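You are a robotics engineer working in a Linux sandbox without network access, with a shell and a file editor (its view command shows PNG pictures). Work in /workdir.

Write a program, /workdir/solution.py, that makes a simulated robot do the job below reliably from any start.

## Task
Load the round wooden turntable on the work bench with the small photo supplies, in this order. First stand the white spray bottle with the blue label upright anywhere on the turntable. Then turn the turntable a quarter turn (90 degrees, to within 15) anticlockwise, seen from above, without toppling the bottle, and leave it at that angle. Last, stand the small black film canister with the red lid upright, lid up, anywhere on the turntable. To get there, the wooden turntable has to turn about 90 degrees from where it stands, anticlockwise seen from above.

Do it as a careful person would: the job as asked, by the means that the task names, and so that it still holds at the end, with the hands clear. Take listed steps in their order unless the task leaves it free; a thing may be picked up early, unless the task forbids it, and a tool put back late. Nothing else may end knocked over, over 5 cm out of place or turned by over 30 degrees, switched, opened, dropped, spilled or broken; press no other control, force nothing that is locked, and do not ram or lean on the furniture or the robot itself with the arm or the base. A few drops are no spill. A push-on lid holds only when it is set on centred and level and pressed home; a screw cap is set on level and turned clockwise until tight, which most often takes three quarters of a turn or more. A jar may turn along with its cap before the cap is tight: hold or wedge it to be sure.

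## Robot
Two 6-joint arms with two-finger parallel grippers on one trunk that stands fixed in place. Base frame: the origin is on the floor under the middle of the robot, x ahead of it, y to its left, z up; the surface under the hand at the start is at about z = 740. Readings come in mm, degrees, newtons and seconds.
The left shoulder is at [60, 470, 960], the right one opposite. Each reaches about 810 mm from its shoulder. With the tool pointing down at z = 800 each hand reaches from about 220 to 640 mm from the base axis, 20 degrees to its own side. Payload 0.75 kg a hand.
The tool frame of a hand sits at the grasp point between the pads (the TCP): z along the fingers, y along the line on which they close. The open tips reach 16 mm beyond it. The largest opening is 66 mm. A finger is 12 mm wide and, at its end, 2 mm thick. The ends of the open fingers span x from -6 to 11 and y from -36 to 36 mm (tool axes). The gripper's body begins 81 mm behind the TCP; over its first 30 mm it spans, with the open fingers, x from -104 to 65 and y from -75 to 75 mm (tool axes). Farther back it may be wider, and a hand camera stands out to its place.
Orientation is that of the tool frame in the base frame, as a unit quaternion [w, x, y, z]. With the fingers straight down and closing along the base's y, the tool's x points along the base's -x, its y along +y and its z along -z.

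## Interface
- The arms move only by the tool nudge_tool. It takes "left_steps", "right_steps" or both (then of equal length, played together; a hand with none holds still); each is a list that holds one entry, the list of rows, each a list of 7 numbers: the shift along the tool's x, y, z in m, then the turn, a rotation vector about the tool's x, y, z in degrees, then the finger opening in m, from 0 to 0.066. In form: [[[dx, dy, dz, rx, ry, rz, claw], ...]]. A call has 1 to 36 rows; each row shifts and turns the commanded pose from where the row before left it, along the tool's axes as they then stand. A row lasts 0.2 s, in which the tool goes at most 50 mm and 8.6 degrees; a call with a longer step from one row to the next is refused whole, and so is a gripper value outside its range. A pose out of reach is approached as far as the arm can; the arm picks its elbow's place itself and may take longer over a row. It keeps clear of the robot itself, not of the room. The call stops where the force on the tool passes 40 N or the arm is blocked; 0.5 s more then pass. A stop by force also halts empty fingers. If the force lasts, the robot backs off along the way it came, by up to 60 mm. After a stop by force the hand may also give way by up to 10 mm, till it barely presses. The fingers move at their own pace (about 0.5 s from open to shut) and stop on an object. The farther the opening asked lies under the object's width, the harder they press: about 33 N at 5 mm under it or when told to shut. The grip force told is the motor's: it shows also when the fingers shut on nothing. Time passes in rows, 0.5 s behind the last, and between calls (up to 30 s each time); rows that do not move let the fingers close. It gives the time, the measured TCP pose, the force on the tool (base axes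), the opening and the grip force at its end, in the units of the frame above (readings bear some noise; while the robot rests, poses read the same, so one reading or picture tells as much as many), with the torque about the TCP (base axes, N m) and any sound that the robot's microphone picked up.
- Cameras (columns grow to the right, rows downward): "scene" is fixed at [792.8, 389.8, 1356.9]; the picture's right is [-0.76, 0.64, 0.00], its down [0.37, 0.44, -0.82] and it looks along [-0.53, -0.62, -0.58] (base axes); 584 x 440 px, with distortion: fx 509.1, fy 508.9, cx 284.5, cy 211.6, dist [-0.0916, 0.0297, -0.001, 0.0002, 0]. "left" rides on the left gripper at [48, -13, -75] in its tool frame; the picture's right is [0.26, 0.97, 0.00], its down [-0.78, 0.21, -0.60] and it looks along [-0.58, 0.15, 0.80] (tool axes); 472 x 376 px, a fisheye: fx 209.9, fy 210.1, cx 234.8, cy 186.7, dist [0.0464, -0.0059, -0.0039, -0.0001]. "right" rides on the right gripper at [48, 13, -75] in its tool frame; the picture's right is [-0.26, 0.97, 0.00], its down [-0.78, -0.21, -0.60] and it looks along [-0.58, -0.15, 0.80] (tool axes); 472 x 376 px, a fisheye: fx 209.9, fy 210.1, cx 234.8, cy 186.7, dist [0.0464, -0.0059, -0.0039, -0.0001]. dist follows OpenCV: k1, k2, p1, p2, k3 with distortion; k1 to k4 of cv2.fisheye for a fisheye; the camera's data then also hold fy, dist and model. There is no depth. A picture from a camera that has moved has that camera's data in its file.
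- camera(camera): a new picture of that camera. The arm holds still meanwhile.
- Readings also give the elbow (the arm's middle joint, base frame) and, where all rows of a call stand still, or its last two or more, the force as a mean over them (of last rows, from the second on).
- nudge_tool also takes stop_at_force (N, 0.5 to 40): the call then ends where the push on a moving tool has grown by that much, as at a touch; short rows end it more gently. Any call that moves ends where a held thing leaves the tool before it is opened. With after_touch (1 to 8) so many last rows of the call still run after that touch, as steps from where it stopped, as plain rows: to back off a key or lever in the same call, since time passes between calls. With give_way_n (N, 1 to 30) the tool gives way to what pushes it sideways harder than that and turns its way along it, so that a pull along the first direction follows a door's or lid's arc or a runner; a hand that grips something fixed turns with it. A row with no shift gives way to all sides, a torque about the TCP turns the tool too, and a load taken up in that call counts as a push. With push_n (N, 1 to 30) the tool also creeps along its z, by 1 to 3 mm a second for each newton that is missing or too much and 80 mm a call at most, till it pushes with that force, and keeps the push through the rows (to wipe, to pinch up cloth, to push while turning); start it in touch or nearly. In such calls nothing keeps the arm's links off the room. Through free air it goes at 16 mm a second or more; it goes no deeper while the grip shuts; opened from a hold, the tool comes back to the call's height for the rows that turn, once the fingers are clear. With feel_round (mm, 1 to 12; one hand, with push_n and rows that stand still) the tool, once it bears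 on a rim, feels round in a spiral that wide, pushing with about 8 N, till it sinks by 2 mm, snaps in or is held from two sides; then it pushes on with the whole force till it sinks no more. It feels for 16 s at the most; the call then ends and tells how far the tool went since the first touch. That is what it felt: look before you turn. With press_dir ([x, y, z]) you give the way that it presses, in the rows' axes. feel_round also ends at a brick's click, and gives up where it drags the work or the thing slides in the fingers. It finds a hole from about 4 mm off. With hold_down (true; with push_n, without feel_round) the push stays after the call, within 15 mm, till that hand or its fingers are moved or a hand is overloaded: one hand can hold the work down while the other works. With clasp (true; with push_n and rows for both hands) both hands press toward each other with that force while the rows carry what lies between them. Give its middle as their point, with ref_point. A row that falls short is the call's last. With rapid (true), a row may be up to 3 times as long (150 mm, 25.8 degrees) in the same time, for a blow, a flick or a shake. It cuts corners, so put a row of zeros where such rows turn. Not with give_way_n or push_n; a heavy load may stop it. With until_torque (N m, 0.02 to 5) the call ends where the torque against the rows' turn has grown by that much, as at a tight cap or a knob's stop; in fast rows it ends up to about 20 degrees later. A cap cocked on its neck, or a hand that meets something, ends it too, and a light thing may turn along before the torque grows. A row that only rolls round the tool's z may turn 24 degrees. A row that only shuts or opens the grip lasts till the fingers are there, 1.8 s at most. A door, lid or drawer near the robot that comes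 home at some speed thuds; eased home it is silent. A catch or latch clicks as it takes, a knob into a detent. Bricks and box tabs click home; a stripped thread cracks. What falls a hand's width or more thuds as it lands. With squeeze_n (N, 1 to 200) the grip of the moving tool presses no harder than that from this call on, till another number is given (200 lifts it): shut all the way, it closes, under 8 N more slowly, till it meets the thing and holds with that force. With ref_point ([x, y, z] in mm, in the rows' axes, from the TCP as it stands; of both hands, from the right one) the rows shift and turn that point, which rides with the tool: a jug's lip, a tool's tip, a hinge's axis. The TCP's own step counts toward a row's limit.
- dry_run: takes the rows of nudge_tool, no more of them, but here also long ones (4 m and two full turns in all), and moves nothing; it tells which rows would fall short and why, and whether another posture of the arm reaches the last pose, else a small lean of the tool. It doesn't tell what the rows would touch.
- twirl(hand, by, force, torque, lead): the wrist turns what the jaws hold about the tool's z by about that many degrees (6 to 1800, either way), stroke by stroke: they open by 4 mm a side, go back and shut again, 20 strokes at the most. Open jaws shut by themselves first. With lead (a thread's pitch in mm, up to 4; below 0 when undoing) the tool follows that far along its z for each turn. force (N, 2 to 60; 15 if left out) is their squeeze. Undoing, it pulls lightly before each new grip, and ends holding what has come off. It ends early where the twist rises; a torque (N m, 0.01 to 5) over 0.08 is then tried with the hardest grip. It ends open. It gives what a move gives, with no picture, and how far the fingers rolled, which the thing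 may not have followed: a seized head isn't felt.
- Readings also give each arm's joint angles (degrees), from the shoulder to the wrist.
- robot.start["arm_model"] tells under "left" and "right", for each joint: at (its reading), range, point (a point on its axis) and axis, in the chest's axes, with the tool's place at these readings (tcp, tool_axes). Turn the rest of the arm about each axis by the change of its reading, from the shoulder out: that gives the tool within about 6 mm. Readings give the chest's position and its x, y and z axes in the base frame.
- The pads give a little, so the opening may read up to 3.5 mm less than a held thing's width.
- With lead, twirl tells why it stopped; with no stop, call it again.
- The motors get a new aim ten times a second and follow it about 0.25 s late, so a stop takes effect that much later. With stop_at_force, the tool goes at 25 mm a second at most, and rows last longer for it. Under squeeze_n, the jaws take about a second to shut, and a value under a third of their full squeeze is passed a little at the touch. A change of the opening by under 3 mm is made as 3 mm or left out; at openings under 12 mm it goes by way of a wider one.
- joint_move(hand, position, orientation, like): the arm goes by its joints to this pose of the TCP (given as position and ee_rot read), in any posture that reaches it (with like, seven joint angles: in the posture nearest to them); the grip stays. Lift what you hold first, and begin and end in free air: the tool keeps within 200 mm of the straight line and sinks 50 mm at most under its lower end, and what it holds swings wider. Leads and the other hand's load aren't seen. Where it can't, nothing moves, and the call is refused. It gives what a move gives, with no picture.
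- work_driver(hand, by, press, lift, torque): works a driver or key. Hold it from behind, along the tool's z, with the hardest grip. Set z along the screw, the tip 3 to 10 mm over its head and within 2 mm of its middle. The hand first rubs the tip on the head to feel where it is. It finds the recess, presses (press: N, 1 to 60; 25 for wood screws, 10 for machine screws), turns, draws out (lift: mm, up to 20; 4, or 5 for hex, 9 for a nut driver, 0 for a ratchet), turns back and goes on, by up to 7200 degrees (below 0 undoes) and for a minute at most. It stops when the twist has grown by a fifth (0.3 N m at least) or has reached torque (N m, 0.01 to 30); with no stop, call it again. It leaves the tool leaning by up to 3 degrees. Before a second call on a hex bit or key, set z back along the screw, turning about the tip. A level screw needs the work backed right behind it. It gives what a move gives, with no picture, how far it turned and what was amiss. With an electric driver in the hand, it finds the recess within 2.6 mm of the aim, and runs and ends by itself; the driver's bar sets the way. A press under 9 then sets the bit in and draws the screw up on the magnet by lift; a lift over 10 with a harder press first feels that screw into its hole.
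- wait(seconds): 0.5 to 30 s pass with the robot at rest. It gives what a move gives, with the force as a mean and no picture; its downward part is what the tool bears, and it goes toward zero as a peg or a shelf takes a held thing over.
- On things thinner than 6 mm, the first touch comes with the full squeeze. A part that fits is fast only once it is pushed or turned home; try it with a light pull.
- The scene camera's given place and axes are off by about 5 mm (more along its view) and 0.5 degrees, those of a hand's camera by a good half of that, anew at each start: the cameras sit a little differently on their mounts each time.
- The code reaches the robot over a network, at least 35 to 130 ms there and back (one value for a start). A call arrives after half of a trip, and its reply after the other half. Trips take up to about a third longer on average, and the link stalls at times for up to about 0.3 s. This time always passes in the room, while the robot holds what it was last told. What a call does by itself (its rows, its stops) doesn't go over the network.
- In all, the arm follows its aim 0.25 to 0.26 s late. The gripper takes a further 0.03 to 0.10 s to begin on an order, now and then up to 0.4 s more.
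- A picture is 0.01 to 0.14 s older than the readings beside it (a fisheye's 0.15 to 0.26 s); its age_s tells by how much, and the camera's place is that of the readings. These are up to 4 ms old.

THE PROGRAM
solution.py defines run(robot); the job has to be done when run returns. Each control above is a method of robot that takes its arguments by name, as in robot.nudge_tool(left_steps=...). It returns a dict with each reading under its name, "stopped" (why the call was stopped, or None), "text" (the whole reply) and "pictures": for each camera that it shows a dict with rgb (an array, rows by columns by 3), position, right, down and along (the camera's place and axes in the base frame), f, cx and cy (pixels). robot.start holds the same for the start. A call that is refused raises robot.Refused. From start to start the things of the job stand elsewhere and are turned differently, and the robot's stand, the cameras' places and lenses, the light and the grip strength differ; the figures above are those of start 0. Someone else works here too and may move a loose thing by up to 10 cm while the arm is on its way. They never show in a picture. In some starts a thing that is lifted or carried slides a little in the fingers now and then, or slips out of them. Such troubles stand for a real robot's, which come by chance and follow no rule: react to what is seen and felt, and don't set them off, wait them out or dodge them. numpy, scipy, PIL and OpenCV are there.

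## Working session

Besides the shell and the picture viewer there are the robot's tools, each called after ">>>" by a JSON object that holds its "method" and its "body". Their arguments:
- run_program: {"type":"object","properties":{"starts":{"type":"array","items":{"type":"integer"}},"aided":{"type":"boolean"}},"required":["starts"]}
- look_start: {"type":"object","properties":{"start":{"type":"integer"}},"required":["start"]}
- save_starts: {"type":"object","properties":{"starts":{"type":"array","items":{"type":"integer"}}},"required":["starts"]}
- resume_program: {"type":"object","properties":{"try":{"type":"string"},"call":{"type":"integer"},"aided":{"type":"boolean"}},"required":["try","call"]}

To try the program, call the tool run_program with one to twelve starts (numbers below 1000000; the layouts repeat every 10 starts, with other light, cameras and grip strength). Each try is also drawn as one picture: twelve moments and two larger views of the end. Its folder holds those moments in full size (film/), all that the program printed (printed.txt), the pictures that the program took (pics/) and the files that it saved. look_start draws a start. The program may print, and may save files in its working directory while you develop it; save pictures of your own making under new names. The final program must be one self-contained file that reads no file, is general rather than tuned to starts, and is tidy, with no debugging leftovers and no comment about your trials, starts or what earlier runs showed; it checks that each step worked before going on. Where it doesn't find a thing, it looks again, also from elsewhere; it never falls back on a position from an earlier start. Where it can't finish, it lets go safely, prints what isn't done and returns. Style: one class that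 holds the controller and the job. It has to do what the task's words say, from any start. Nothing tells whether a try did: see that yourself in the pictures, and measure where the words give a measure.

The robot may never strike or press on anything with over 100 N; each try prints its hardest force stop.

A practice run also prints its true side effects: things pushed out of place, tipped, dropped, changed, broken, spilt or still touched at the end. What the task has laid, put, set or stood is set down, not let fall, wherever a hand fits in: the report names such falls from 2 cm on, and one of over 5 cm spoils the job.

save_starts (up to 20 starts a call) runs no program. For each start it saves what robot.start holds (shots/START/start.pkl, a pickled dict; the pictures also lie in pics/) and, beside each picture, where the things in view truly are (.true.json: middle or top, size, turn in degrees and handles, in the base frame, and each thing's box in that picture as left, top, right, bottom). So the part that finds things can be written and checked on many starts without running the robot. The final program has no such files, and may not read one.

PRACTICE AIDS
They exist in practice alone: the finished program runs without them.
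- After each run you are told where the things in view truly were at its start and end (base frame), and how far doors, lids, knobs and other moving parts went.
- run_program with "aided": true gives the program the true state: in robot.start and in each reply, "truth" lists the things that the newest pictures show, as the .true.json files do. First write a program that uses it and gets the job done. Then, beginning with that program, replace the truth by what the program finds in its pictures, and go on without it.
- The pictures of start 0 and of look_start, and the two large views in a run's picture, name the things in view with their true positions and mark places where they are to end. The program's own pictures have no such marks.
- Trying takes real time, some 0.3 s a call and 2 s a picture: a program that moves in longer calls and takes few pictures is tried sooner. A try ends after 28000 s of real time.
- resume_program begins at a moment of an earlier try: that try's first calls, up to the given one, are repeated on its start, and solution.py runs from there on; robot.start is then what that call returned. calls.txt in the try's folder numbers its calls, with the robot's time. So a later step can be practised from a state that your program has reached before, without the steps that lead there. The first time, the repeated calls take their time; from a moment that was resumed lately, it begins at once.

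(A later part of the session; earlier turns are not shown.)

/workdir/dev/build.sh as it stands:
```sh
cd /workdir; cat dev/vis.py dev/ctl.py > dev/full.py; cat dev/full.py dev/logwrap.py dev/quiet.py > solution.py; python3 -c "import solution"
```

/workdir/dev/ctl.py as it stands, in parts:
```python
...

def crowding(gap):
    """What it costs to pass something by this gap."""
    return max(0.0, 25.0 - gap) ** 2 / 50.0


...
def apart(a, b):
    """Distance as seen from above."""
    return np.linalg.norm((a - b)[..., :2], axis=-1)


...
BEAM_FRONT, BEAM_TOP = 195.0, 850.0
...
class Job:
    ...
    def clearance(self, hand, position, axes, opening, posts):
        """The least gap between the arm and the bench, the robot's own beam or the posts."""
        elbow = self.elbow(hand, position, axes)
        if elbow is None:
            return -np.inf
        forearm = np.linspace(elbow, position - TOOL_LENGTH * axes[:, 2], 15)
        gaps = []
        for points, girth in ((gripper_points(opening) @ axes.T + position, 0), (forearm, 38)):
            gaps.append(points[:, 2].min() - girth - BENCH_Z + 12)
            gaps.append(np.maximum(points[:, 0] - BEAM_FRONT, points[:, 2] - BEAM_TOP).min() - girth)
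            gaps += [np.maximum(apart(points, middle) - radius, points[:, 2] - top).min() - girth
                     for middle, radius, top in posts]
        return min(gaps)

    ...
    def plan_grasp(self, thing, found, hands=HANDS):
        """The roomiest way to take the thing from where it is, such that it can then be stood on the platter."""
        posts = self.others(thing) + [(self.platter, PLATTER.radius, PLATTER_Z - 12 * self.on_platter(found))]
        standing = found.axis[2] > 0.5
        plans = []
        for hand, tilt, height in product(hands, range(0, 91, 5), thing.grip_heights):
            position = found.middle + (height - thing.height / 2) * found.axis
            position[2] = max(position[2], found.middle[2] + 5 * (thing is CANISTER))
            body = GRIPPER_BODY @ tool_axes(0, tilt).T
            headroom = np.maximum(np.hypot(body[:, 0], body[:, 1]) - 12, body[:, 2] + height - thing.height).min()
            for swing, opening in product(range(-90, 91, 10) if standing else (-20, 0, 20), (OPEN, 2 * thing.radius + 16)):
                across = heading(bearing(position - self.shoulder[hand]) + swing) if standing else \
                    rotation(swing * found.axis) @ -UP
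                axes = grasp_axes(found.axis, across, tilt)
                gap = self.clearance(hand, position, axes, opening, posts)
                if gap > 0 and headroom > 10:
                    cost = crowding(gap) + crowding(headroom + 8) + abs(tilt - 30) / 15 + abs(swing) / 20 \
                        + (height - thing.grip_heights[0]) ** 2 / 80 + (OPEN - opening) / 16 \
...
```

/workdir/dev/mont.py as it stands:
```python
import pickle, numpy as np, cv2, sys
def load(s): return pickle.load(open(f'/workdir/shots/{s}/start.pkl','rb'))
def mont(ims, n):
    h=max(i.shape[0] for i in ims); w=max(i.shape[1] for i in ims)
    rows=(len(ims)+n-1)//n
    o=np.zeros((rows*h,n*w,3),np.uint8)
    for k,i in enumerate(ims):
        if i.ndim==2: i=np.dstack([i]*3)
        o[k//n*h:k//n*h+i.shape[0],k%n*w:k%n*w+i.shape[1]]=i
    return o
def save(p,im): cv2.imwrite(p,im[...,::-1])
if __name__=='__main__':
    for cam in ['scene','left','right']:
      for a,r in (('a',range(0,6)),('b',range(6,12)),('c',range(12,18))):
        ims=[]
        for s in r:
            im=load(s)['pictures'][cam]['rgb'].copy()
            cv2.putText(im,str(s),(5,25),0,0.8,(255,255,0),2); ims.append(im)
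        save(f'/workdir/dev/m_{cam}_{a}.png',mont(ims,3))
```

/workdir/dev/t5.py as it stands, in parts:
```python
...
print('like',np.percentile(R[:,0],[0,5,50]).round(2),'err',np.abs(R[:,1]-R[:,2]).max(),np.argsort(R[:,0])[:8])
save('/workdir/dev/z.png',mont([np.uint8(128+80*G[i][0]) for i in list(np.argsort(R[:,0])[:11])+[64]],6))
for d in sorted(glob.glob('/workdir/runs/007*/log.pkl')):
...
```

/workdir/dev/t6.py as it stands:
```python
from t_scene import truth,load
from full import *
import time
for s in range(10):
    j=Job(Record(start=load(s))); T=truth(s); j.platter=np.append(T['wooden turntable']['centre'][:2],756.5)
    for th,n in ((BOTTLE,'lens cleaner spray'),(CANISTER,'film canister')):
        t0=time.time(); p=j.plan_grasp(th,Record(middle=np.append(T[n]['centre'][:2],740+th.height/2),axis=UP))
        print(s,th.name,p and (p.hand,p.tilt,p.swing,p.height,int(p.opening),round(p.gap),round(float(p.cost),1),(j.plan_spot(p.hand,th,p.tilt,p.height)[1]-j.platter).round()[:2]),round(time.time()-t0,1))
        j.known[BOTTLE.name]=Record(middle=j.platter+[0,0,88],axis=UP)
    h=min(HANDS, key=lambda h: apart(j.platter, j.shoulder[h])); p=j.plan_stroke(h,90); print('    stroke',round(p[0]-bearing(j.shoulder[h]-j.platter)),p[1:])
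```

```bash
cd /workdir; python3 - <<'E'
s=open('/workdir/dev/ctl.py').read()
s=s.replace('''            gaps.append(np.maximum(points[:, 0] - BEAM_FRONT, points[:, 2] - BEAM_TOP).min() - girth)
            gaps += [np.maximum(apart(points, middle) - radius, points[:, 2] - top).min() - girth
                     for middle, radius, top in posts]''','''            gaps.append(least_gap(points[:, 0] - BEAM_FRONT, points[:, 2] - BEAM_TOP) - girth + 4)
            gaps += [least_gap(apart(points, middle) - radius, points[:, 2] - top) - girth for middle, radius, top in posts]''')
s=s.replace("np.maximum(np.hypot(body[:, 0], body[:, 1]) - 12, body[:, 2] + height - thing.height).min()","least_gap(np.hypot(body[:, 0], body[:, 1]) - thing.rings[-1, 1], body[:, 2] + height - thing.height)")
s=s.replace('''def crowding(gap):''','''def least_gap(beside, above):
    """The least distance from a solid of points that lie so far beside its wall and above its top."""
    return np.where((beside > 0) & (above > 0), np.hypot(beside, above), np.maximum(beside, above)).min()


def crowding(gap):''')
s=s.replace("product(hands, range(0, 91, 5), thing.grip_heights)","product(hands, range(-25, 91, 5), thing.grip_heights)")
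open('/workdir/dev/ctl.py','w').write(s)
E
sh dev/build.sh; python3 dev/t6.py | grep -v stroke
cat > dev/summ.py <<'E'
import sys,glob,re
for d in sorted(glob.glob(f'/workdir/runs/{sys.argv[1]}*/out.txt')):
    L=open(d).read().splitlines(); o=[]
    for l in L:
        w=l.split()
        if not w: continue
        if l.startswith('  #'):
            if 'STOP' in l: o.append(f'\n    !!{w[0]} '+l[l.index('STOP'):][:130]+'\n   ')
            if 'heard' in l: o.append(f'!!{w[0]} '+l[l.index('heard'):])
            if 'REFUSED' in l: o.append(l)
        elif w[0]=='inspect': o.append('i'+w[3]+('' if '1.]' in l.split('[')[2] else 'L'))
        elif w[0]=='sighting': o.append('s'+w[3])
        elif w[0]=='in_hand': o.append('h'+w[1])
        elif w[0]=='platter_in': o.append('p'+w[1])
        elif w[0]=='angle': o.append(f'A{w[2]}({w[1]})')
        elif w[0]=='plan': o.append('\n   ['+' '.join(w[1:])+']')
        elif w[0]=='stroke': o.append('stroke')
        elif w[0]=='platter': o.append('P'+w[1])
        else: o.append(l)
    print(d.split('/')[-2],' '.join(o))
E
```

```text
0 spray bottle ('right', 35, 0, 74, 66, 57, 1.3, array([0., 0.])) 0.2
0 film canister ('right', -10, 0, 34, 66, 22, 4.6, array([  8., 115.])) 1.1
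1 spray bottle ('right', 35, 0, 74, 66, 38, 1.3, array([0., 0.])) 0.2
1 film canister ('right', 25, 0, 34, 66, 28, 0.9, array([-96., -63.])) 1.0
2 spray bottle ('left', 30, 0, 74, 66, 68, 0.2, array([0., 0.])) 0.4
2 film canister ('right', 30, 0, 34, 66, 28, 1.1, array([-73., -88.])) 0.7
3 spray bottle ('left', 30, 0, 74, 66, 54, 0.5, array([-14.,  14.])) 0.4
3 film canister ('right', 50, -40, 52, 66, 6, 15.7, array([-66., -61.])) 0.4
4 spray bottle ('left', 30, 0, 74, 66, 68, 0.4, array([0., 0.])) 0.4
4 film canister ('right', 30, 0, 34, 66, 28, 0.9, array([-60., -67.])) 0.8
5 spray bottle ('left', 30, 0, 74, 66, 42, 0.0, array([0., 0.])) 0.4
5 film canister ('right', 30, 0, 34, 66, 28, 0.7, array([-57., -70.])) 1.1
6 spray bottle ('right', 35, 0, 74, 66, 66, 1.3, array([0., 0.])) 0.2
6 film canister ('right', 25, 0, 34, 66, 28, 0.9, array([-103.,  -51.])) 1.0
7 spray bottle ('left', 30, 0, 74, 66, 68, 0.0, array([0., 0.])) 0.5
7 film canister ('right', 30, 50, 34, 66, 22, 3.7, array([-57., -70.])) 0.8
8 spray bottle ('left', 30, 0, 74, 66, 68, 0.3, array([0., 0.])) 0.4
8 film canister ('right', 30, 0, 34, 66, 28, 1.1, array([-60., -67.])) 0.6
9 spray bottle ('left', 35, 0, 74, 66, 68, 0.3, array([0., 0.])) 0.5
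9 film canister ('right', 45, 30, 40, 50, 16, 7.2, array([-66., -61.])) 0.4
```

>>> {"method": "run_program", "body": {"starts": [0,1,2,3,6,7,8,9], "aided": true}}

```text
start 0: the program ran to its end; ended at 125 s after 96 calls; force stops 0; side effects: spray tipped; picture: runs/009_start0/film.png
truly, at the start (base frame, mm): lens cleaner spray middle [661.0, -131.0, 801.0], turned -32.0 degrees; turntable platter top [477.0, -265.0, 773.0], turned -135.0 degrees; wooden turntable middle [477.0, -265.0, 763.0], turned to -0.0 degrees (shut 0.0, open 360.0); film canister middle [261.0, -489.0, 765.0], turned -135.0 degrees; film canister lid middle [261.0, -489.0, 791.0], turned -135.0 degrees; wide-angle lens front cap middle [318.0, -646.0, 841.0], turned -115.0 degrees; wide-angle lens focus ring middle [318.0, -646.0, 804.0], turned to 0.0 degrees (shut 0.0, open 120.0); lens cleaner pump head middle [661.0, -131.0, 875.0], slid to -0.0 (shut 0.0, open 5.0); wide-angle lens middle [318.0, -646.0, 792.0], turned -115.0 degrees; clear uv filter middle [488.0, -566.0, 743.0], turned -125.0 degrees; rear lens cap middle [318.0, -646.0, 747.0], turned -115.0 degrees; reportage lens front cap middle [334.0, -758.0, 829.0], turned -127.0 degrees; ultra-wide lens front cap middle [219.0, -742.0, 799.0], turned -160.0 degrees; reportage lens focus ring middle [334.0, -758.0, 799.0], turned to 0.0 degrees (shut 0.0, open 120.0); grey filter case lid middle [643.0, -558.0, 756.0], turned to -0.0 degrees (shut 0.0, open 125.0); ultra-wide lens focus ring middle [219.0, -742.0, 787.0], turned to 0.0 degrees (shut 0.0, open 120.0)
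truly, at the end (base frame, mm): lens cleaner spray middle [548.0, -166.0, 793.0], turned 149.0 degrees; turntable platter top [477.0, -265.0, 773.0], turned -47.0 degrees; wooden turntable middle [477.0, -265.0, 763.0], turned to 88.2 degrees (shut 0.0, open 360.0); film canister middle [485.0, -150.0, 798.0], turned -94.0 degrees; wide-angle lens front cap middle [318.0, -646.0, 841.0], turned -115.0 degrees; wide-angle lens focus switch middle [328.0, -611.0, 778.0], slid to 0.0 (shut 0.0, open 5.0); wide-angle lens focus ring middle [318.0, -646.0, 804.0], turned to 0.0 degrees (shut 0.0, open 120.0); wide-angle lens middle [318.0, -646.0, 792.0], turned -115.0 degrees; rear lens cap middle [318.0, -646.0, 747.0], turned -115.0 degrees; clear uv filter middle [488.0, -566.0, 743.0], turned -125.0 degrees; reportage lens front cap middle [334.0, -758.0, 829.0], turned -127.0 degrees; reportage lens focus ring middle [334.0, -758.0, 799.0], turned to 0.0 degrees (shut 0.0, open 120.0); ultra-wide lens front cap middle [219.0, -742.0, 799.0], turned -160.0 degrees; reportage lens middle [334.0, -758.0, 786.0], turned -127.0 degrees; ultra-wide lens focus ring middle [219.0, -742.0, 787.0], turned to 0.0 degrees (shut 0.0, open 120.0); ultra-wide lens middle [219.0, -742.0, 771.0], turned -160.0 degrees
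truly, parts that move: wooden turntable turns from 0 (shut) to 360 (open) degrees: -0 at the start, -1.8 to 89 on the way, 88.2 at the end; wide-angle lens focus ring turns from 0 (shut) to 120 (open) degrees: 0 at the start, 0 to 0 on the way, 0 at the end; lens cleaner pump head slides from 0 (shut) to 5 (open) mm: -0 at the start, -0 to -0 on the way, -0 at the end; reportage lens focus ring turns from 0 (shut) to 120 (open) degrees: 0 at the start, 0 to 0 on the way, 0 at the end; grey filter case lid turns from 0 (shut) to 125 (open) degrees: -0 at the start, -0 to -0 on the way, -0 at the end; ultra-wide lens focus ring turns from 0 (shut) to 120 (open) degrees: 0 at the start, 0 to 0 on the way, 0 at the end; ultra-wide lens aperture ring turns from 0 (shut) to 51 (open) degrees: 0 at the start, 0 to 0 on the way, 0 at the end; wide-angle lens focus switch slides from 0 (shut) to 5 (open) mm: 0 at the start, 0 to 0 on the way, 0 at the end

start 1: the program ran to its end; ended at 123 s after 101 calls; force stops 0; side effects: none; picture: runs/009_start1/film.png
truly, at the start (base frame, mm): lens cleaner spray middle [655.0, -112.0, 801.0], turned 24.0 degrees; turntable platter top [477.0, -194.0, 773.0], turned -135.0 degrees; wooden turntable middle [477.0, -195.0, 763.0], turned to -0.0 degrees (shut 0.0, open 360.0); film canister middle [327.0, -352.0, 765.0], turned -135.0 degrees; film canister lid middle [327.0, -352.0, 791.0], turned -135.0 degrees; wide-angle lens front cap middle [318.0, -576.0, 841.0], turned -115.0 degrees; clear uv filter middle [488.0, -495.0, 743.0], turned -125.0 degrees; wide-angle lens focus ring middle [318.0, -576.0, 804.0], turned to 0.0 degrees (shut 0.0, open 120.0); wide-angle lens middle [318.0, -576.0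, 792.0], turned -115.0 degrees; lens cleaner pump head middle [655.0, -112.0, 875.0], slid to -0.0 (shut 0.0, open 5.0); rear lens cap middle [318.0, -576.0, 747.0], turned -115.0 degrees; grey filter case lid middle [643.0, -487.0, 756.0], turned to -0.0 degrees (shut 0.0, open 125.0); left cupboard door middle [610.0, -695.0, 990.0], turned to 0.0 degrees (shut 0.0, open 125.0); grey filter case middle [643.0, -487.0, 747.0], turned -141.0 degrees; reportage lens front cap middle [334.0, -687.0, 829.0], turned -127.0 degrees; dark nd filter middle [580.0, -573.0, 743.0], turned -155.0 degrees
truly, at the end (base frame, mm): lens cleaner spray middle [464.0, -219.0, 834.0], turned 123.0 degrees; turntable platter top [477.0, -194.0, 773.0], turned -45.0 degrees; wooden turntable middle [477.0, -194.0, 763.0], turned to 89.7 degrees (shut 0.0, open 360.0); film canister middle [438.0, -298.0, 798.0], turned -135.0 degrees; wide-angle lens front cap middle [318.0, -576.0, 841.0], turned -115.0 degrees; wide-angle lens focus ring middle [318.0, -576.0, 804.0], turned to 0.0 degrees (shut 0.0, open 120.0); wide-angle lens middle [318.0, -576.0, 792.0], turned -115.0 degrees; film canister lid middle [438.0, -298.0, 824.0], turned -135.0 degrees; reportage lens front cap middle [334.0, -687.0, 829.0], turned -127.0 degrees; rear lens cap middle [318.0, -576.0, 747.0], turned -115.0 degrees; lens cleaner pump head middle [464.0, -219.0, 908.0], slid to -0.0 (shut 0.0, open 5.0); reportage lens focus ring middle [334.0, -687.0, 799.0], turned to 0.0 degrees (shut 0.0, open 120.0); clear uv filter middle [488.0, -495.0, 743.0], turned -125.0 degrees; reportage lens middle [334.0, -687.0, 786.0], turned -127.0 degrees; ultra-wide lens front cap middle [219.0, -672.0, 799.0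], turned -160.0 degrees; ultra-wide lens focus ring middle [219.0, -672.0, 787.0], turned to 0.0 degrees (shut 0.0, open 120.0)
truly, parts that move: wooden turntable turns from 0 (shut) to 360 (open) degrees: -0 at the start, -0.9 to 90 on the way, 89.7 at the end; wide-angle lens focus ring turns from 0 (shut) to 120 (open) degrees: 0 at the start, 0 to 0 on the way, 0 at the end; lens cleaner pump head slides from 0 (shut) to 5 (open) mm: -0 at the start, -0 to -0 on the way, -0 at the end; grey filter case lid turns from 0 (shut) to 125 (open) degrees: -0 at the start, -0 to -0 on the way, -0 at the end; left cupboard door turns from 0 (shut) to 125 (open) degrees: 0 at the start, 0 to 0 on the way, 0 at the end; reportage lens focus ring turns from 0 (shut) to 120 (open) degrees: 0 at the start, 0 to 0 on the way, 0 at the end; ultra-wide lens focus ring turns from 0 (shut) to 120 (open) degrees: 0 at the start, 0 to 0 on the way, 0 at the end; wide-angle lens focus switch slides from 0 (shut) to 5 (open) mm: 0 at the start, 0 to 0 on the way, 0 at the end

start 2: the program ran to its end; ended at 112 s after 82 calls; force stops 0; side effects: none; picture: runs/009_start2/film.png
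truly, at the start (base frame, mm): lens cleaner spray middle [592.0, 420.0, 801.0], turned -170.0 degrees; turntable platter top [575.0, 150.0, 773.0], turned -90.0 degrees; wooden turntable middle [575.0, 150.0, 763.0], turned to -0.0 degrees (shut 0.0, open 360.0); film canister middle [580.0, -155.0, 765.0], turned -90.0 degrees; lens cleaner pump head middle [592.0, 420.0, 875.0], slid to -0.0 (shut 0.0, open 5.0); film canister lid middle [580.0, -155.0, 791.0], turned -90.0 degrees; dust brush middle [550.0, 600.0, 756.0], turned -90.0 degrees; wide-angle lens front cap middle [732.0, -232.0, 841.0], turned -70.0 degrees; wide-angle lens focus ring middle [732.0, -232.0, 804.0], turned to 0.0 degrees (shut 0.0, open 120.0)
truly, at the end (base frame, mm): lens cleaner spray middle [578.0, 145.0, 834.0], turned -112.0 degrees; turntable platter top [575.0, 150.0, 773.0], turned -5.0 degrees; wooden turntable middle [575.0, 150.0, 763.0], turned to 85.4 degrees (shut 0.0, open 360.0); film canister middle [490.0, 69.0, 798.0], turned -68.0 degrees; dust brush middle [550.0, 600.0, 756.0], turned -90.0 degrees; lens cleaner pump head middle [578.0, 145.0, 908.0], slid to -0.0 (shut 0.0, open 5.0)
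truly, parts that move: wooden turntable turns from 0 (shut) to 360 (open) degrees: -0 at the start, -0.7 to 85.4 on the way, 85.4 at the end; lens cleaner pump head slides from 0 (shut) to 5 (open) mm: -0 at the start, -0 to -0 on the way, -0 at the end; wide-angle lens focus ring turns from 0 (shut) to 120 (open) degrees: 0 at the start, 0 to 0 on the way, 0 at the end; grey filter case lid turns from 0 (shut) to 125 (open) degrees: -0 at the start, -0 to -0 on the way, -0 at the end; ultra-wide lens focus ring turns from 0 (shut) to 120 (open) degrees: 0 at the start, 0 to 0 on the way, 0 at the end; ultra-wide lens aperture ring turns from 0 (shut) to 51 (open) degrees: 0 at the start, 0 to 0 on the way, 0 at the end; reportage lens focus ring turns from 0 (shut) to 120 (open) degrees: 0 at the start, 0 to 0 on the way, 0 at the end; wide-angle lens focus switch slides from 0 (shut) to 5 (open) mm: 0 at the start, 0 to 0 on the way, 0 at the end

start 3: the program ran to its end; ended at 160 s after 114 calls; force stops 0; side effects: none; picture: runs/009_start3/film.png
truly, at the start (base frame, mm): lens cleaner spray middle [346.0, 307.0, 801.0], turned 81.0 degrees; turntable platter top [548.0, -18.0, 773.0], turned -45.0 degrees; wooden turntable middle [548.0, -18.0, 763.0], turned to -0.0 degrees (shut 0.0, open 360.0); film canister middle [684.0, -147.0, 765.0], turned -45.0 degrees; lens cleaner pump head middle [346.0, 307.0, 875.0], slid to -0.0 (shut 0.0, open 5.0); dust brush middle [212.0, 283.0, 756.0], turned -45.0 degrees; film canister lid middle [684.0, -147.0, 791.0], turned -45.0 degrees; lens cloth middle [542.0, 327.0, 743.0], its own corners [[417.0, 314.0, 744.0], [555.0, 202.0, 743.0], [668.0, 340.0, 745.0], [529.0, 454.0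, 743.0]], 100% lying open
truly, at the end (base frame, mm): lens cleaner spray middle [534.0, -18.0, 834.0], turned 154.0 degrees; turntable platter top [548.0, -18.0, 773.0], turned 42.0 degrees; wooden turntable middle [548.0, -18.0, 763.0], turned to 87.4 degrees (shut 0.0, open 360.0); film canister middle [511.0, -72.0, 798.0], turned 5.0 degrees; drying dish middle [375.0, 474.0, 761.0], turned -45.0 degrees; silica gel jar lid middle [502.0, 615.0, 840.0], turned -30.0 degrees; silica gel jar middle [502.0, 615.0, 792.0], turned -30.0 degrees; dust brush middle [212.0, 283.0, 756.0], turned -45.0 degrees; lens cloth middle [542.0, 327.0, 743.0], its own corners [[417.0, 314.0, 744.0], [555.0, 202.0, 743.0], [668.0, 340.0, 745.0], [529.0, 454.0, 743.0]], 100% lying open
truly, parts that move: wooden turntable turns from 0 (shut) to 360 (open) degrees: -0 at the start, -1.8 to 87.5 on the way, 87.4 at the end; lens cleaner pump head slides from 0 (shut) to 5 (open) mm: -0 at the start, -0 to -0 on the way, -0 at the end; wide-angle lens focus ring turns from 0 (shut) to 120 (open) degrees: 0 at the start, 0 to 0 on the way, 0 at the end; grey filter case lid turns from 0 (shut) to 125 (open) degrees: -0 at the start, -0 to -0 on the way, -0 at the end

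start 6: the program ran to its end; ended at 281 s after 191 calls; force stops 3, the hardest at 40 N; side effects: none; picture: runs/009_start6/film.png
truly, at the start (base frame, mm): lens cleaner spray middle [613.0, -49.0, 801.0], turned -53.0 degrees; turntable platter top [477.0, -265.0, 773.0], turned -135.0 degrees; wooden turntable middle [477.0, -265.0, 763.0], turned to -0.0 degrees (shut 0.0, open 360.0); film canister middle [363.0, -505.0, 765.0], turned -135.0 degrees; film canister lid middle [363.0, -505.0, 791.0], turned -135.0 degrees; wide-angle lens front cap middle [318.0, -646.0, 841.0], turned -115.0 degrees; wide-angle lens focus ring middle [318.0, -646.0, 804.0], turned to 0.0 degrees (shut 0.0, open 120.0); wide-angle lens middle [318.0, -646.0, 792.0], turned -115.0 degrees; clear uv filter middle [488.0, -566.0, 743.0], turned -125.0 degrees; lens cleaner pump head middle [613.0, -49.0, 875.0], slid to -0.0 (shut 0.0, open 5.0)
truly, at the end (base frame, mm): lens cleaner spray middle [459.0, -274.0, 834.0], turned 46.0 degrees; turntable platter top [477.0, -265.0, 773.0], turned -44.0 degrees; wooden turntable middle [477.0, -265.0, 763.0], turned to 90.7 degrees (shut 0.0, open 360.0); film canister middle [389.0, -291.0, 798.0], turned -19.0 degrees; film canister lid middle [389.0, -291.0, 824.0], turned -19.0 degrees; lens cleaner pump head middle [459.0, -274.0, 908.0], slid to -0.0 (shut 0.0, open 5.0); clear uv filter middle [488.0, -566.0, 743.0], turned -125.0 degrees; wide-angle lens front cap middle [318.0, -646.0, 841.0], turned -115.0 degrees; wide-angle lens focus ring middle [318.0, -646.0, 804.0], turned to 0.0 degrees (shut 0.0, open 120.0); wide-angle lens middle [318.0, -646.0, 792.0], turned -115.0 degrees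; rear lens cap middle [318.0, -646.0, 747.0], turned -115.0 degrees; grey filter case lid middle [643.0, -558.0, 756.0], turned to -0.0 degrees (shut 0.0, open 125.0); grey filter case middle [643.0, -558.0, 747.0], turned -141.0 degrees; dark nd filter middle [580.0, -643.0, 743.0], turned -155.0 degrees
truly, parts that move: wooden turntable turns from 0 (shut) to 360 (open) degrees: -0 at the start, -17.4 to 90.7 on the way, 90.7 at the end; wide-angle lens focus ring turns from 0 (shut) to 120 (open) degrees: 0 at the start, 0 to 0 on the way, 0 at the end; lens cleaner pump head slides from 0 (shut) to 5 (open) mm: -0 at the start, -0 to -0 on the way, -0 at the end; wide-angle lens focus switch slides from 0 (shut) to 5 (open) mm: 0 at the start, 0 to 0 on the way, 0 at the end; reportage lens focus ring turns from 0 (shut) to 120 (open) degrees: 0 at the start, 0 to 0 on the way, 0 at the end; ultra-wide lens aperture ring turns from 0 (shut) to 51 (open) degrees: 0 at the start, 0 to 0 on the way, 0 at the end; grey filter case lid turns from 0 (shut) to 125 (open) degrees: -0 at the start, -0 to -0 on the way, -0 at the end; ultra-wide lens focus ring turns from 0 (shut) to 120 (open) degrees: 0 at the start, 0 to 0 on the way, 0 at the end

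start 7: the program ran to its end; ended at 148 s after 109 calls; force stops 0; side effects: none; picture: runs/009_start7/film.png
truly, at the start (base frame, mm): lens cleaner spray middle [414.0, 458.0, 801.0], turned -73.0 degrees; turntable platter top [525.0, 100.0, 773.0], turned -90.0 degrees; wooden turntable middle [525.0, 100.0, 763.0], turned to -0.0 degrees (shut 0.0, open 360.0); film canister middle [530.0, -97.0, 765.0], turned -90.0 degrees; lens cleaner pump head middle [414.0, 458.0, 875.0], slid to -0.0 (shut 0.0, open 5.0); film canister lid middle [530.0, -97.0, 791.0], turned -90.0 degrees; dust brush middle [500.0, 550.0, 756.0], turned -90.0 degrees; wide-angle lens front cap middle [682.0, -282.0, 841.0], turned -70.0 degrees; wide-angle lens focus ring middle [682.0, -282.0, 804.0], turned to 0.0 degrees (shut 0.0, open 120.0); wide-angle lens middle [682.0, -282.0, 792.0], turned -70.0 degrees
truly, at the end (base frame, mm): lens cleaner spray middle [525.0, 108.0, 834.0], turned -20.0 degrees; turntable platter top [525.0, 100.0, 773.0], turned -1.0 degrees; wooden turntable middle [525.0, 100.0, 763.0], turned to 88.7 degrees (shut 0.0, open 360.0); film canister middle [459.0, 34.0, 798.0], turned -102.0 degrees; dust brush middle [500.0, 550.0, 756.0], turned -90.0 degrees; ultra-wide lens front cap middle [680.0, -420.0, 799.0], turned -115.0 degrees; ultra-wide lens focus ring middle [680.0, -420.0, 787.0], turned to 0.0 degrees (shut 0.0, open 120.0); lens cleaner pump head middle [525.0, 108.0, 908.0], slid to -0.0 (shut 0.0, open 5.0); ultra-wide lens middle [680.0, -420.0, 771.0], turned -115.0 degrees; wide-angle lens front cap middle [682.0, -282.0, 841.0], turned -70.0 degrees; ultra-wide lens aperture ring middle [680.0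, -420.0, 760.0], turned to 0.0 degrees (shut 0.0, open 51.0); rear lens cap middle [680.0, -420.0, 747.0], turned -115.0 degrees; wide-angle lens focus ring middle [682.0, -282.0, 804.0], turned to 0.0 degrees (shut 0.0, open 120.0)
truly, parts that move: wooden turntable turns from 0 (shut) to 360 (open) degrees: -0 at the start, -1 to 88.7 on the way, 88.7 at the end; lens cleaner pump head slides from 0 (shut) to 5 (open) mm: -0 at the start, -0 to -0 on the way, -0 at the end; wide-angle lens focus ring turns from 0 (shut) to 120 (open) degrees: 0 at the start, 0 to 0 on the way, 0 at the end; ultra-wide lens focus ring turns from 0 (shut) to 120 (open) degrees: 0 at the start, 0 to 0 on the way, 0 at the end; grey filter case lid turns from 0 (shut) to 125 (open) degrees: -0 at the start, -0 to -0 on the way, -0 at the end; reportage lens focus ring turns from 0 (shut) to 120 (open) degrees: 0 at the start, 0 to 0 on the way, 0 at the end; wide-angle lens focus switch slides from 0 (shut) to 5 (open) mm: 0 at the start, 0 to 0 on the way, 0 at the end; ultra-wide lens aperture ring turns from 0 (shut) to 51 (open) degrees: 0 at the start, 0 to 0 on the way, 0 at the end

start 8: the program ran to its end; ended at 131 s after 96 calls; force stops 0; side effects: none; picture: runs/009_start8/film.png
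truly, at the start (base frame, mm): lens cleaner spray middle [621.0, 424.0, 801.0], turned 78.0 degrees; turntable platter top [525.0, 50.0, 773.0], turned -90.0 degrees; wooden turntable middle [525.0, 50.0, 763.0], turned to -0.0 degrees (shut 0.0, open 360.0); film canister middle [633.0, -200.0, 765.0], turned -90.0 degrees; lens cleaner pump head middle [621.0, 424.0, 875.0], slid to -0.0 (shut 0.0, open 5.0); dust brush middle [500.0, 500.0, 756.0], turned -90.0 degrees; film canister lid middle [633.0, -200.0, 791.0], turned -90.0 degrees; wide-angle lens front cap middle [682.0, -332.0, 841.0], turned -70.0 degrees; lens cloth middle [765.0, 298.0, 743.0], its own corners [[666.0, 377.0, 744.0], [685.0, 200.0, 743.0], [863.0, 218.0, 745.0], [845.0, 397.0, 743.0]], 100% lying open
truly, at the end (base frame, mm): lens cleaner spray middle [525.0, 66.0, 834.0], turned 127.0 degrees; turntable platter top [525.0, 50.0, 773.0], turned -1.0 degrees; wooden turntable middle [525.0, 50.0, 763.0], turned to 88.7 degrees (shut 0.0, open 360.0); film canister middle [467.0, -18.0, 798.0], turned -65.0 degrees; dust brush middle [500.0, 500.0, 756.0], turned -90.0 degrees; ultra-wide lens front cap middle [680.0, -470.0, 799.0], turned -115.0 degrees; wide-angle lens front cap middle [682.0, -332.0, 841.0], turned -70.0 degrees; ultra-wide lens focus ring middle [680.0, -470.0, 787.0], turned to 0.0 degrees (shut 0.0, open 120.0); ultra-wide lens middle [680.0, -470.0, 771.0], turned -115.0 degrees; wide-angle lens focus ring middle [682.0, -332.0, 804.0], turned to 0.0 degrees (shut 0.0, open 120.0); ultra-wide lens aperture ring middle [680.0, -470.0, 760.0], turned to 0.0 degrees (shut 0.0, open 51.0); wide-angle lens middle [682.0, -332.0, 792.0], turned -70.0 degrees
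truly, parts that move: wooden turntable turns from 0 (shut) to 360 (open) degrees: -0 at the start, -0.4 to 88.7 on the way, 88.7 at the end; lens cleaner pump head slides from 0 (shut) to 5 (open) mm: -0 at the start, -0 to -0 on the way, -0 at the end; ultra-wide lens focus ring turns from 0 (shut) to 120 (open) degrees: 0 at the start, 0 to 0 on the way, 0 at the end; wide-angle lens focus ring turns from 0 (shut) to 120 (open) degrees: 0 at the start, 0 to 0 on the way, 0 at the end; grey filter case lid turns from 0 (shut) to 125 (open) degrees: -0 at the start, -0 to -0 on the way, -0 at the end; reportage lens focus ring turns from 0 (shut) to 120 (open) degrees: 0 at the start, 0 to 0 on the way, 0 at the end; wide-angle lens focus switch slides from 0 (shut) to 5 (open) mm: 0 at the start, 0 to 0 on the way, 0 at the end; ultra-wide lens aperture ring turns from 0 (shut) to 51 (open) degrees: 0 at the start, 0 to 0 on the way, 0 at the end

start 9: the program ran to its end; ended at 143 s after 98 calls; force stops 0; side effects: none; picture: runs/009_start9/film.png
truly, at the start (base frame, mm): lens cleaner spray middle [387.0, 157.0, 801.0], turned 33.0 degrees; turntable platter top [548.0, -18.0, 773.0], turned -45.0 degrees; wooden turntable middle [548.0, -18.0, 763.0], turned to -0.0 degrees (shut 0.0, open 360.0); film canister middle [703.0, -165.0, 765.0], turned -45.0 degrees; lens cleaner pump head middle [387.0, 157.0, 875.0], slid to -0.0 (shut 0.0, open 5.0); dust brush middle [212.0, 283.0, 756.0], turned -45.0 degrees
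truly, at the end (base frame, mm): lens cleaner spray middle [551.0, -10.0, 834.0], turned 120.0 degrees; turntable platter top [548.0, -18.0, 773.0], turned 42.0 degrees; wooden turntable middle [548.0, -18.0, 763.0], turned to 87.2 degrees (shut 0.0, open 360.0); film canister middle [531.0, -82.0, 798.0], turned -68.0 degrees; drying dish middle [375.0, 474.0, 761.0], turned -45.0 degrees; dust brush middle [212.0, 283.0, 756.0], turned -45.0 degrees; lens cloth middle [542.0, 327.0, 743.0], its own corners [[417.0, 314.0, 744.0], [555.0, 202.0, 743.0], [668.0, 340.0, 745.0], [529.0, 454.0, 743.0]], 100% lying open
truly, parts that move: wooden turntable turns from 0 (shut) to 360 (open) degrees: -0 at the start, -0.4 to 87.5 on the way, 87.2 at the end; lens cleaner pump head slides from 0 (shut) to 5 (open) mm: -0 at the start, -0 to -0 on the way, -0 at the end; grey filter case lid turns from 0 (shut) to 125 (open) degrees: -0 at the start, -0 to -0 on the way, -0 at the end; wide-angle lens focus ring turns from 0 (shut) to 120 (open) degrees: 0 at the start, 0 to 0 on the way, 0 at the end; ultra-wide lens aperture ring turns from 0 (shut) to 51 (open) degrees: 0 at the start, 0 to 0 on the way, 0 at the end; ultra-wide lens focus ring turns from 0 (shut) to 120 (open) degrees: 0 at the start, 0 to 0 on the way, 0 at the end; reportage lens focus ring turns from 0 (shut) to 120 (open) degrees: 0 at the start, 0 to 0 on the way, 0 at the end; wide-angle lens focus switch slides from 0 (shut) to 5 (open) mm: 0 at the start, 0 to 0 on the way, 0 at the end
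```

```bash
cd /workdir; python3 dev/summ.py $(ls runs | tail -1 | cut -c1-3)
```

```text
009_start0 P0.65 s0.77 
   [right 35 0 74 66.0 54 1.3] i0.78 i0.79 i0.63 h0.34 h0.47 h0.46 i0.72 p0.68 A0.0(0.79) p0.71 stroke p0.69 A78.5(0.78) p0.84 stroke p0.68 A89.0(0.78) s0.87 
   [right -15 0 34 66.0 26 4.8] i0.93 i0.93 i0.93 h0.57 h0.57 h0.48 i0.78 p0.45 A88.5(0.44) Done.
009_start1 P0.65 s0.83 
   [right 35 0 74 66.0 38 1.3] i0.73 i0.65 i0.59 h0.38 h0.41 h0.38 i0.83 p0.66 A0.0(0.86) p0.72 stroke p0.66 A80.0(0.81) p0.77 stroke p0.64 A88.5(0.81) s0.8 
   [right 20 0 34 66.0 27 1.6] i0.76 i0.83 i0.82 h0.56 h0.65 h0.63 i0.72 p0.63 A90.0(0.8) Done.
009_start2 P0.75 s0.72 
   [left 30 0 74 66.0 67 0.1] i0.81 i0.8 i0.72 h0.49 h0.48 h0.52 i0.82 p0.76 A0.0(0.8) p0.74 stroke p0.75 A85.5(0.69) s0.83 
   [right 30 0 34 66.0 27 1.1] i0.92 i0.92 i0.92 h0.62 h0.63 h0.6 i0.82 p0.75 A85.5(0.63) Done.
009_start3 P0.69 s0.58 
   [left 30 0 74 66.0 55 0.0] i0.65 i0.64 i0.58 h0.21 
    !!#15 STOP stopped in row 7 (left hand): the held thing left the tool; the commanded pose is now the measured one
    i0.65 s0.6 
   [left 30 0 74 66.0 56 0.0] i0.66 i0.66 i0.57 h0.29 h0.29 h0.3 i0.76 p0.68 A-1.0(0.77) p0.72 stroke p0.65 A79.0(0.64) p0.78 stroke p0.65 A87.5(0.62) s0.74 
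   [right 45 -30 52 50.0 6 15.9] i0.57 i0.56 i0.51 i0.45L h0.3 h0.78 h0.8 i0.82 p0.67 A87.5(0.6) Done.
009_start6 P0.81 s0.76 
   [right 40 0 74 66.0 57 1.7] i0.61 i0.55 i0.4 i0.63L s0.76 s0.65 s0.64 s0.66 s0.63 s0.78 s0.77 s0.76 s0.76 s0.76 
   [right 30 0 74 66.0 37 0.8] i0.75 
   [right 35 0 74 66.0 61 1.3] i0.79 i0.74 i0.61 h0.34 h0.19 
    !!#38 STOP stopped in row 3 (right hand): the force on the tool passed its limit at 40 N (the readings are from after the stop); the com
    h0.28 
    !!#57 STOP stopped in row 3 (right hand): the force on the tool passed its limit at 40 N (the readings are from after the stop); the com
    i0.35 i0.54L s0.77 
   [right 35 0 74 66.0 65 1.3] i0.75 i0.67 i0.63 h0.21 h0.19 h0.16 
    !!#100 STOP stopped in row 1 (right hand): the force on the tool passed its limit at 40 N (the readings are from after the stop); the com
    i0.61 p0.73 A-16.0(0.81) p0.81 stroke p0.75 A83.5(0.78) p0.8 stroke p0.61 A90.0(0.76) s0.85 
   [right 25 0 34 66.0 27 0.9] i0.88 i0.9 i0.88 h0.87 h0.89 h0.77 i0.07 i0.66L s0.77 
   [right 45 0 34 66.0 20 2.0] i0.21 i0.65L i0.15 i0.7L i0.13 i0.69L h0.44 h0.56 h0.57 i0.71 p0.61 A90.0(0.68) Done.
009_start7 P0.52 s0.64 
   [left 30 0 74 66.0 67 0.0] i0.79 i0.81 i0.57 h0.23 h0.33 h0.46 i0.76 p0.53 A0.0(0.7) p0.73 stroke p0.54 A82.0(0.52) p0.79 stroke p0.55 A89.0(0.54) s0.79 
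   [right 30 40 34 66.0 23 3.0] i0.68 
   [right 25 60 34 66.0 12 8.0] i0.71 
   [right 30 40 34 66.0 20 3.4] i0.69 i0.76 
   [right 30 40 34 66.0 22 3.2] i0.69 i0.76 i0.76 h0.52 h0.57 h0.57 i0.7 p0.58 A89.0(0.47) Done.
009_start8 P0.7 s0.78 
   [left 30 0 74 66.0 67 0.4] i0.79 i0.75 i0.61 h0.27 h0.34 h0.38 i0.83 p0.65 A0.0(0.7) p0.72 stroke p0.71 A84.0(0.68) p0.82 stroke p0.66 A88.5(0.69) s0.87 
   [right 30 0 34 66.0 27 1.2] i0.91 
   [right 30 0 34 66.0 24 1.1] i0.91 i0.9 i0.91 h0.62 h0.63 h0.52 i0.74 p0.68 A89.0(0.61) Done.
009_start9 P0.82 s0.53 
   [left 35 0 74 66.0 64 0.3] i0.8 i0.77 i0.66 h0.27 h0.43 h0.45 i0.78 p0.81 A0.0(0.75) p0.74 stroke p0.77 A80.0(0.64) p0.8 stroke p0.79 A87.5(0.64) s0.81 
   [right 50 30 34 50.0 21 5.6] i0.9 i0.9 i0.88 h0.7 h0.69 h0.69 i0.83 p0.79 A87.0(0.64) Done.
```

```bash
cd /workdir; cat > dev/show.sh <<'E'
# usage: show.sh RUN from to
awk -v a=$2 -v b=$3 '/^  #[0-9]/{n=substr($1,2)+0} n>=a&&n<=b' /workdir/runs/$1/out.txt | sed 's/nudge //; s/, / /g; s/  */ /g; s/film canister/C/; s/spray bottle/B/; s/ t=[0-9.]*//' | cut -c1-125
E
sh dev/show.sh 009_start0 76 95; echo; sh dev/show.sh 009_start3 12 22; echo; sh dev/show.sh 009_start6 4 10;  sh dev/show.sh 009_start6 30 41; sh dev/show.sh 009_start6 50 63
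```

```text
 #76 r n=1 [261.2 -487.7 771.5] F[5 0 7] op 29.4/33 j[0 39 0]
 #77 cam right B[473 -263 834]/0 T89.0 C[261 -488 765]/0
in_hand 0.57 [-2.7 -1.6 6.7] [ 0.22 -0.02 -0.98]
 #78 r n=7 [253.0 -487.8 828.1] F[-2 1 -12] op 29.4/33 j[0 54 0]
 #79 cam right B[473 -263 834]/0 T89.0 C[252 -489 821]/2
in_hand 0.57 [-2.6 -1.3 6.8] [ 0.22 -0.01 -0.97]
 #80 r n=29 [478.7 -148.9 831.9] F[-24 -19 -1] op 29.4/33 j[0 96 0]
 #81 cam right B[543 -161 793]/90 T89.0 C[482 -151 823]/2
in_hand 0.48 [-3.9 -1.8 8. ] [ 0.2 -0.03 -0.98]
 #82 r n=5 [480.8 -147.0 816.3] F[-4 -3 5] op 29.4/33 j[0 94 0]
 #83 r n=1 [480.7 -147.0 813.5] F[6 6 5] op 29.4/33 j[0 93 0]
 #84 r n=1 [481.2 -146.5 811.1] F[6 4 5] op 29.4/33 j[0 93 0]
 #85 r n=1 [480.6 -147.0 808.6] F[5 4 6] op 29.4/33 j[0 93 0]
 #86 r n=1 [480.3 -146.9 806.7] F[3 2 8] op 29.0/33 j[0 92 0]
 #87 r n=1 [480.3 -146.9 806.6] F[-14 -11 9] op 29.0/34 j[0 92 0]
 #88 r n=1 [481.7 -146.9 806.4] F[9 6 14] op 29.0/33 j[0 92 0]
 #89 r n=2 [481.6 -147.0 806.7] F[-22 -17 4] op 29.0/33 j[0 92 0]
 #90 r n=1 [479.7 -147.6 801.2] F[1 -1 3] op 66.1/0 j[0 93 0]
 #91 r n=3 [477.4 -149.3 802.2] F[-5 -4 -3] op 66.1/0 j[0 94 0]
 #92 r n=10 [490.6 -139.7 871.6] F[-17 -13 -1] op 66.1/0 j[0 112 0]
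 #93 cam right B[548 -166 793]/90 T88.2 C[485 -150 798]/0
inspect C 0.78 [ 486.7 -146.5 810. ] [0. 0. 1.] [-2.4 0.2]
 #94 cam scene B[548 -166 793]/90 T88.2 C[485 -150 798]/0
platter_in 0.45 [ 482. -268. 756.] [0. 0.]
angle 0.44 88.5
 #95 r n=2 [490.0 -140.1 876.9] F[-1 -1 0] op 66.1/0 j[0 113 0]

 #12 cam left B[346 307 801]/0 T-0.0 C[684 -147 765]/0
 #13 l n=1 [349.1 292.9 812.9] F[-9 5 3] op 38.3/29 j[-7 -2 7]
 #14 cam left B[347 305 801]/0 T-0.0 C[684 -147 765]/0
in_hand 0.21 [ 2.7 0.7 -1.5] [-0.49 0.01 -0.87]
 #15 l n=7 [345.8 295.8 867.6] F[2 -2 2] op 23.8/30 j[0 13 0] STOP stopped in row 7 (left hand): the held thing left the tool
 #16 l n=1 [345.4 296.0 867.3] F[0 2 -3] op 65.7/0 j[-1 14 1]
 #17 cam left B[347 304 801]/1 T-0.0 C[684 -147 765]/0
 #18 cam scene B[347 304 801]/1 T-0.0 C[684 -147 765]/0
 #19 l n=3 [341.8 297.4 871.6] F[0 1 -11] op 65.7/0 j[-1 16 1]
 #20 l n=10 [285.1 331.2 994.5] F[2 -3 -9] op 65.7/0 j[0 48 0]
 #21 cam left B[347 303 801]/0 T-0.0 C[684 -147 765]/0
inspect B 0.65 [351.7 296.1 809. ] [ 0. -0. 1.] [-3.6 3.1]
 #22 l n=8 [338.8 468.6 1028.7] F[-9 -2 -7] op 65.7/0 j[1 63 -1]

 #4 r n=15 [540.3 -96.4 1000.5] F[-15 -12 -4] op 65.9/0 j[0 42 0]
 #5 r n=4 [544.2 -93.4 945.1] F[4 2 7] op 65.9/0 j[-1 32 0]
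 #6 cam right B[613 -49 801]/0 T-0.0 C[363 -505 765]/0
inspect B 0.61 [616.1 -51.8 802.2] [-0. 0. 1.] [-2. 1.8]
 #7 r n=6 [571.7 -84.2 865.0] F[-17 -11 3] op 65.9/0 j[0 26 0]
 #8 cam right B[613 -49 801]/0 T-0.0 C[363 -505 765]/0
inspect B 0.55 [619.7 -50.8 805. ] [-0. -0. 1.] [-3. 3.3]
 #9 r n=3 [596.5 -65.4 836.2] F[-21 -15 2] op 65.9/0 j[0 27 0]
 #10 cam right B[613 -49 801]/0 T-0.0 C[363 -505 765]/0
inspect B 0.4 [623.4 -47.5 807.8] [-0. 0. 1.] [-2.7 2.5]
inspect B 0.63 [671.1 -6.5 758.9] [0.8 0.6 0. ] [ 2. -2.1]
 #30 cam right B[613 -49 801]/0 T-0.0 C[363 -505 765]/0
inspect B 0.61 [621.2 -48.1 809.8] [-0. 0. 1.] [-0.1 -2.1]
 #31 r n=6 [621.9 -47.0 810.9] F[-30 -21 3] op 65.9/0 j[0 44 0]
 #32 cam right B[613 -49 801]/0 T-0.0 C[363 -505 765]/0
 #33 r n=1 [623.1 -47.8 811.1] F[-3 -2 5] op 37.1/30 j[0 44 0]
 #34 cam right B[613 -48 801]/1 T-0.0 C[363 -505 765]/0
in_hand 0.34 [ 3.9 3.5 -5.9] [-0.55 -0. -0.84]
 #35 r n=6 [618.5 -51.3 832.2] F[-4 -2 -11] op 37.1/30 j[0 52 0]
 #36 r n=4 [620.2 -50.5 868.4] F[0 1 -10] op 37.1/30 j[0 58 0]
 #37 cam right B[610 -52 859]/2 T-0.0 C[363 -505 765]/0
in_hand 0.19 [-5.2 4.2 13.4] [-0.57 -0.01 -0.82]
 #38 r n=15 [620.5 -53.1 878.0] F[-29 -21 -4] op 37.1/30 j[0 57 0] STOP stopped in row 3 (right hand): the force on the tool 
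 #39 cam right B[610 -54 867]/2 T-0.0 C[363 -505 765]/0
in_hand 0.28 [-2.2 2.5 -1. ] [-0.55 -0.02 -0.84]
 #40 r n=7 [619.4 -52.1 855.0] F[6 4 4] op 37.1/29 j[0 53 0]
 #41 r n=1 [619.9 -51.6 854.8] F[7 4 5] op 37.1/30 j[0 52 0]
 #50 r n=1 [620.5 -50.9 826.3] F[2 2 4] op 37.1/30 j[0 49 0]
 #51 r n=1 [620.7 -50.7 824.4] F[4 4 5] op 37.1/30 j[0 49 0]
 #52 r n=1 [620.7 -50.7 821.3] F[4 2 4] op 37.1/30 j[0 48 0]
 #53 r n=1 [620.3 -50.9 818.6] F[6 6 5] op 37.1/30 j[0 48 0]
 #54 r n=2 [619.3 -51.7 817.6] F[-16 -12 0] op 37.1/30 j[0 48 0]
 #55 r n=1 [619.4 -52.0 817.3] F[18 12 2] op 65.9/0 j[0 48 0]
 #56 r n=3 [617.9 -53.2 815.9] F[14 8 -4] op 65.9/0 j[0 49 0]
 #57 r n=10 [613.3 -56.6 818.9] F[-28 -21 2] op 65.9/0 j[0 48 0] STOP stopped in row 3 (right hand): the force on the tool pa
 #58 cam right B[607 -55 801]/0 T-0.0 C[363 -505 765]/0
inspect B 0.35 [625.6 -43.1 808.7] [-0. 0. 1.] [ 1.1 -2.6]
inspect B 0.54 [651.8 -15.9 757.3] [0.7 0.7 0. ] [-0.5 2.4]
 #59 r n=7 [612.1 -57.9 934.3] F[-7 -6 -1] op 65.9/0 j[0 72 0]
 #60 r n=21 [340.9 -470.3 966.3] F[12 1 0] op 65.9/0 j[1 49 -2]
 #61 cam scene B[607 -55 801]/0 T-0.0 C[363 -505 765]/0
sighting B 0.77 [613. -39. 811.] [-0. -0. 1.]
plan right 35 0 74 66.0 65 1.3
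 #62 r n=18 [541.3 -95.9 941.4] F[-16 -14 -3] op 65.9/0 j[0 39 0]
 #63 r n=4 [544.6 -92.9 885.9] F[3 2 6] op 65.9/0 j[0 31 0]
```

```bash
cd /workdir; cat > dev/pk.py <<'E'
# usage: pk.py cols scale RUN:n,n,n RUN:n ...
import sys; sys.path.insert(0,'/workdir/dev')
from mont import *
ims=[]; sc=float(sys.argv[2])
for a in sys.argv[3:]:
    d,ns=a.split(':'); log=pickle.load(open(f'/workdir/runs/{d}/log.pkl','rb'))
    for part in ns.split(','):
        lo,hi=(part.split('-')+[part])[:2]
        for n in range(int(lo),int(hi)+1):
            for c,p in log[n][1]['pictures'].items():
                im=cv2.resize(p['rgb'],(int(472*sc),int(376*sc)),interpolation=cv2.INTER_AREA); im=(255*(im/255.)**0.8).astype(np.uint8)
                cv2.putText(im,f'{d[9:]}#{n}',(3,14),0,0.45,(255,255,0),1); ims.append(im)
save('/workdir/dev/z.png',mont(ims,int(sys.argv[1])))
E
python3 dev/pk.py 5 0.68 009_start6:7-10,32-40,61-62 009_start0:83-95
```

```text
(no output)
```

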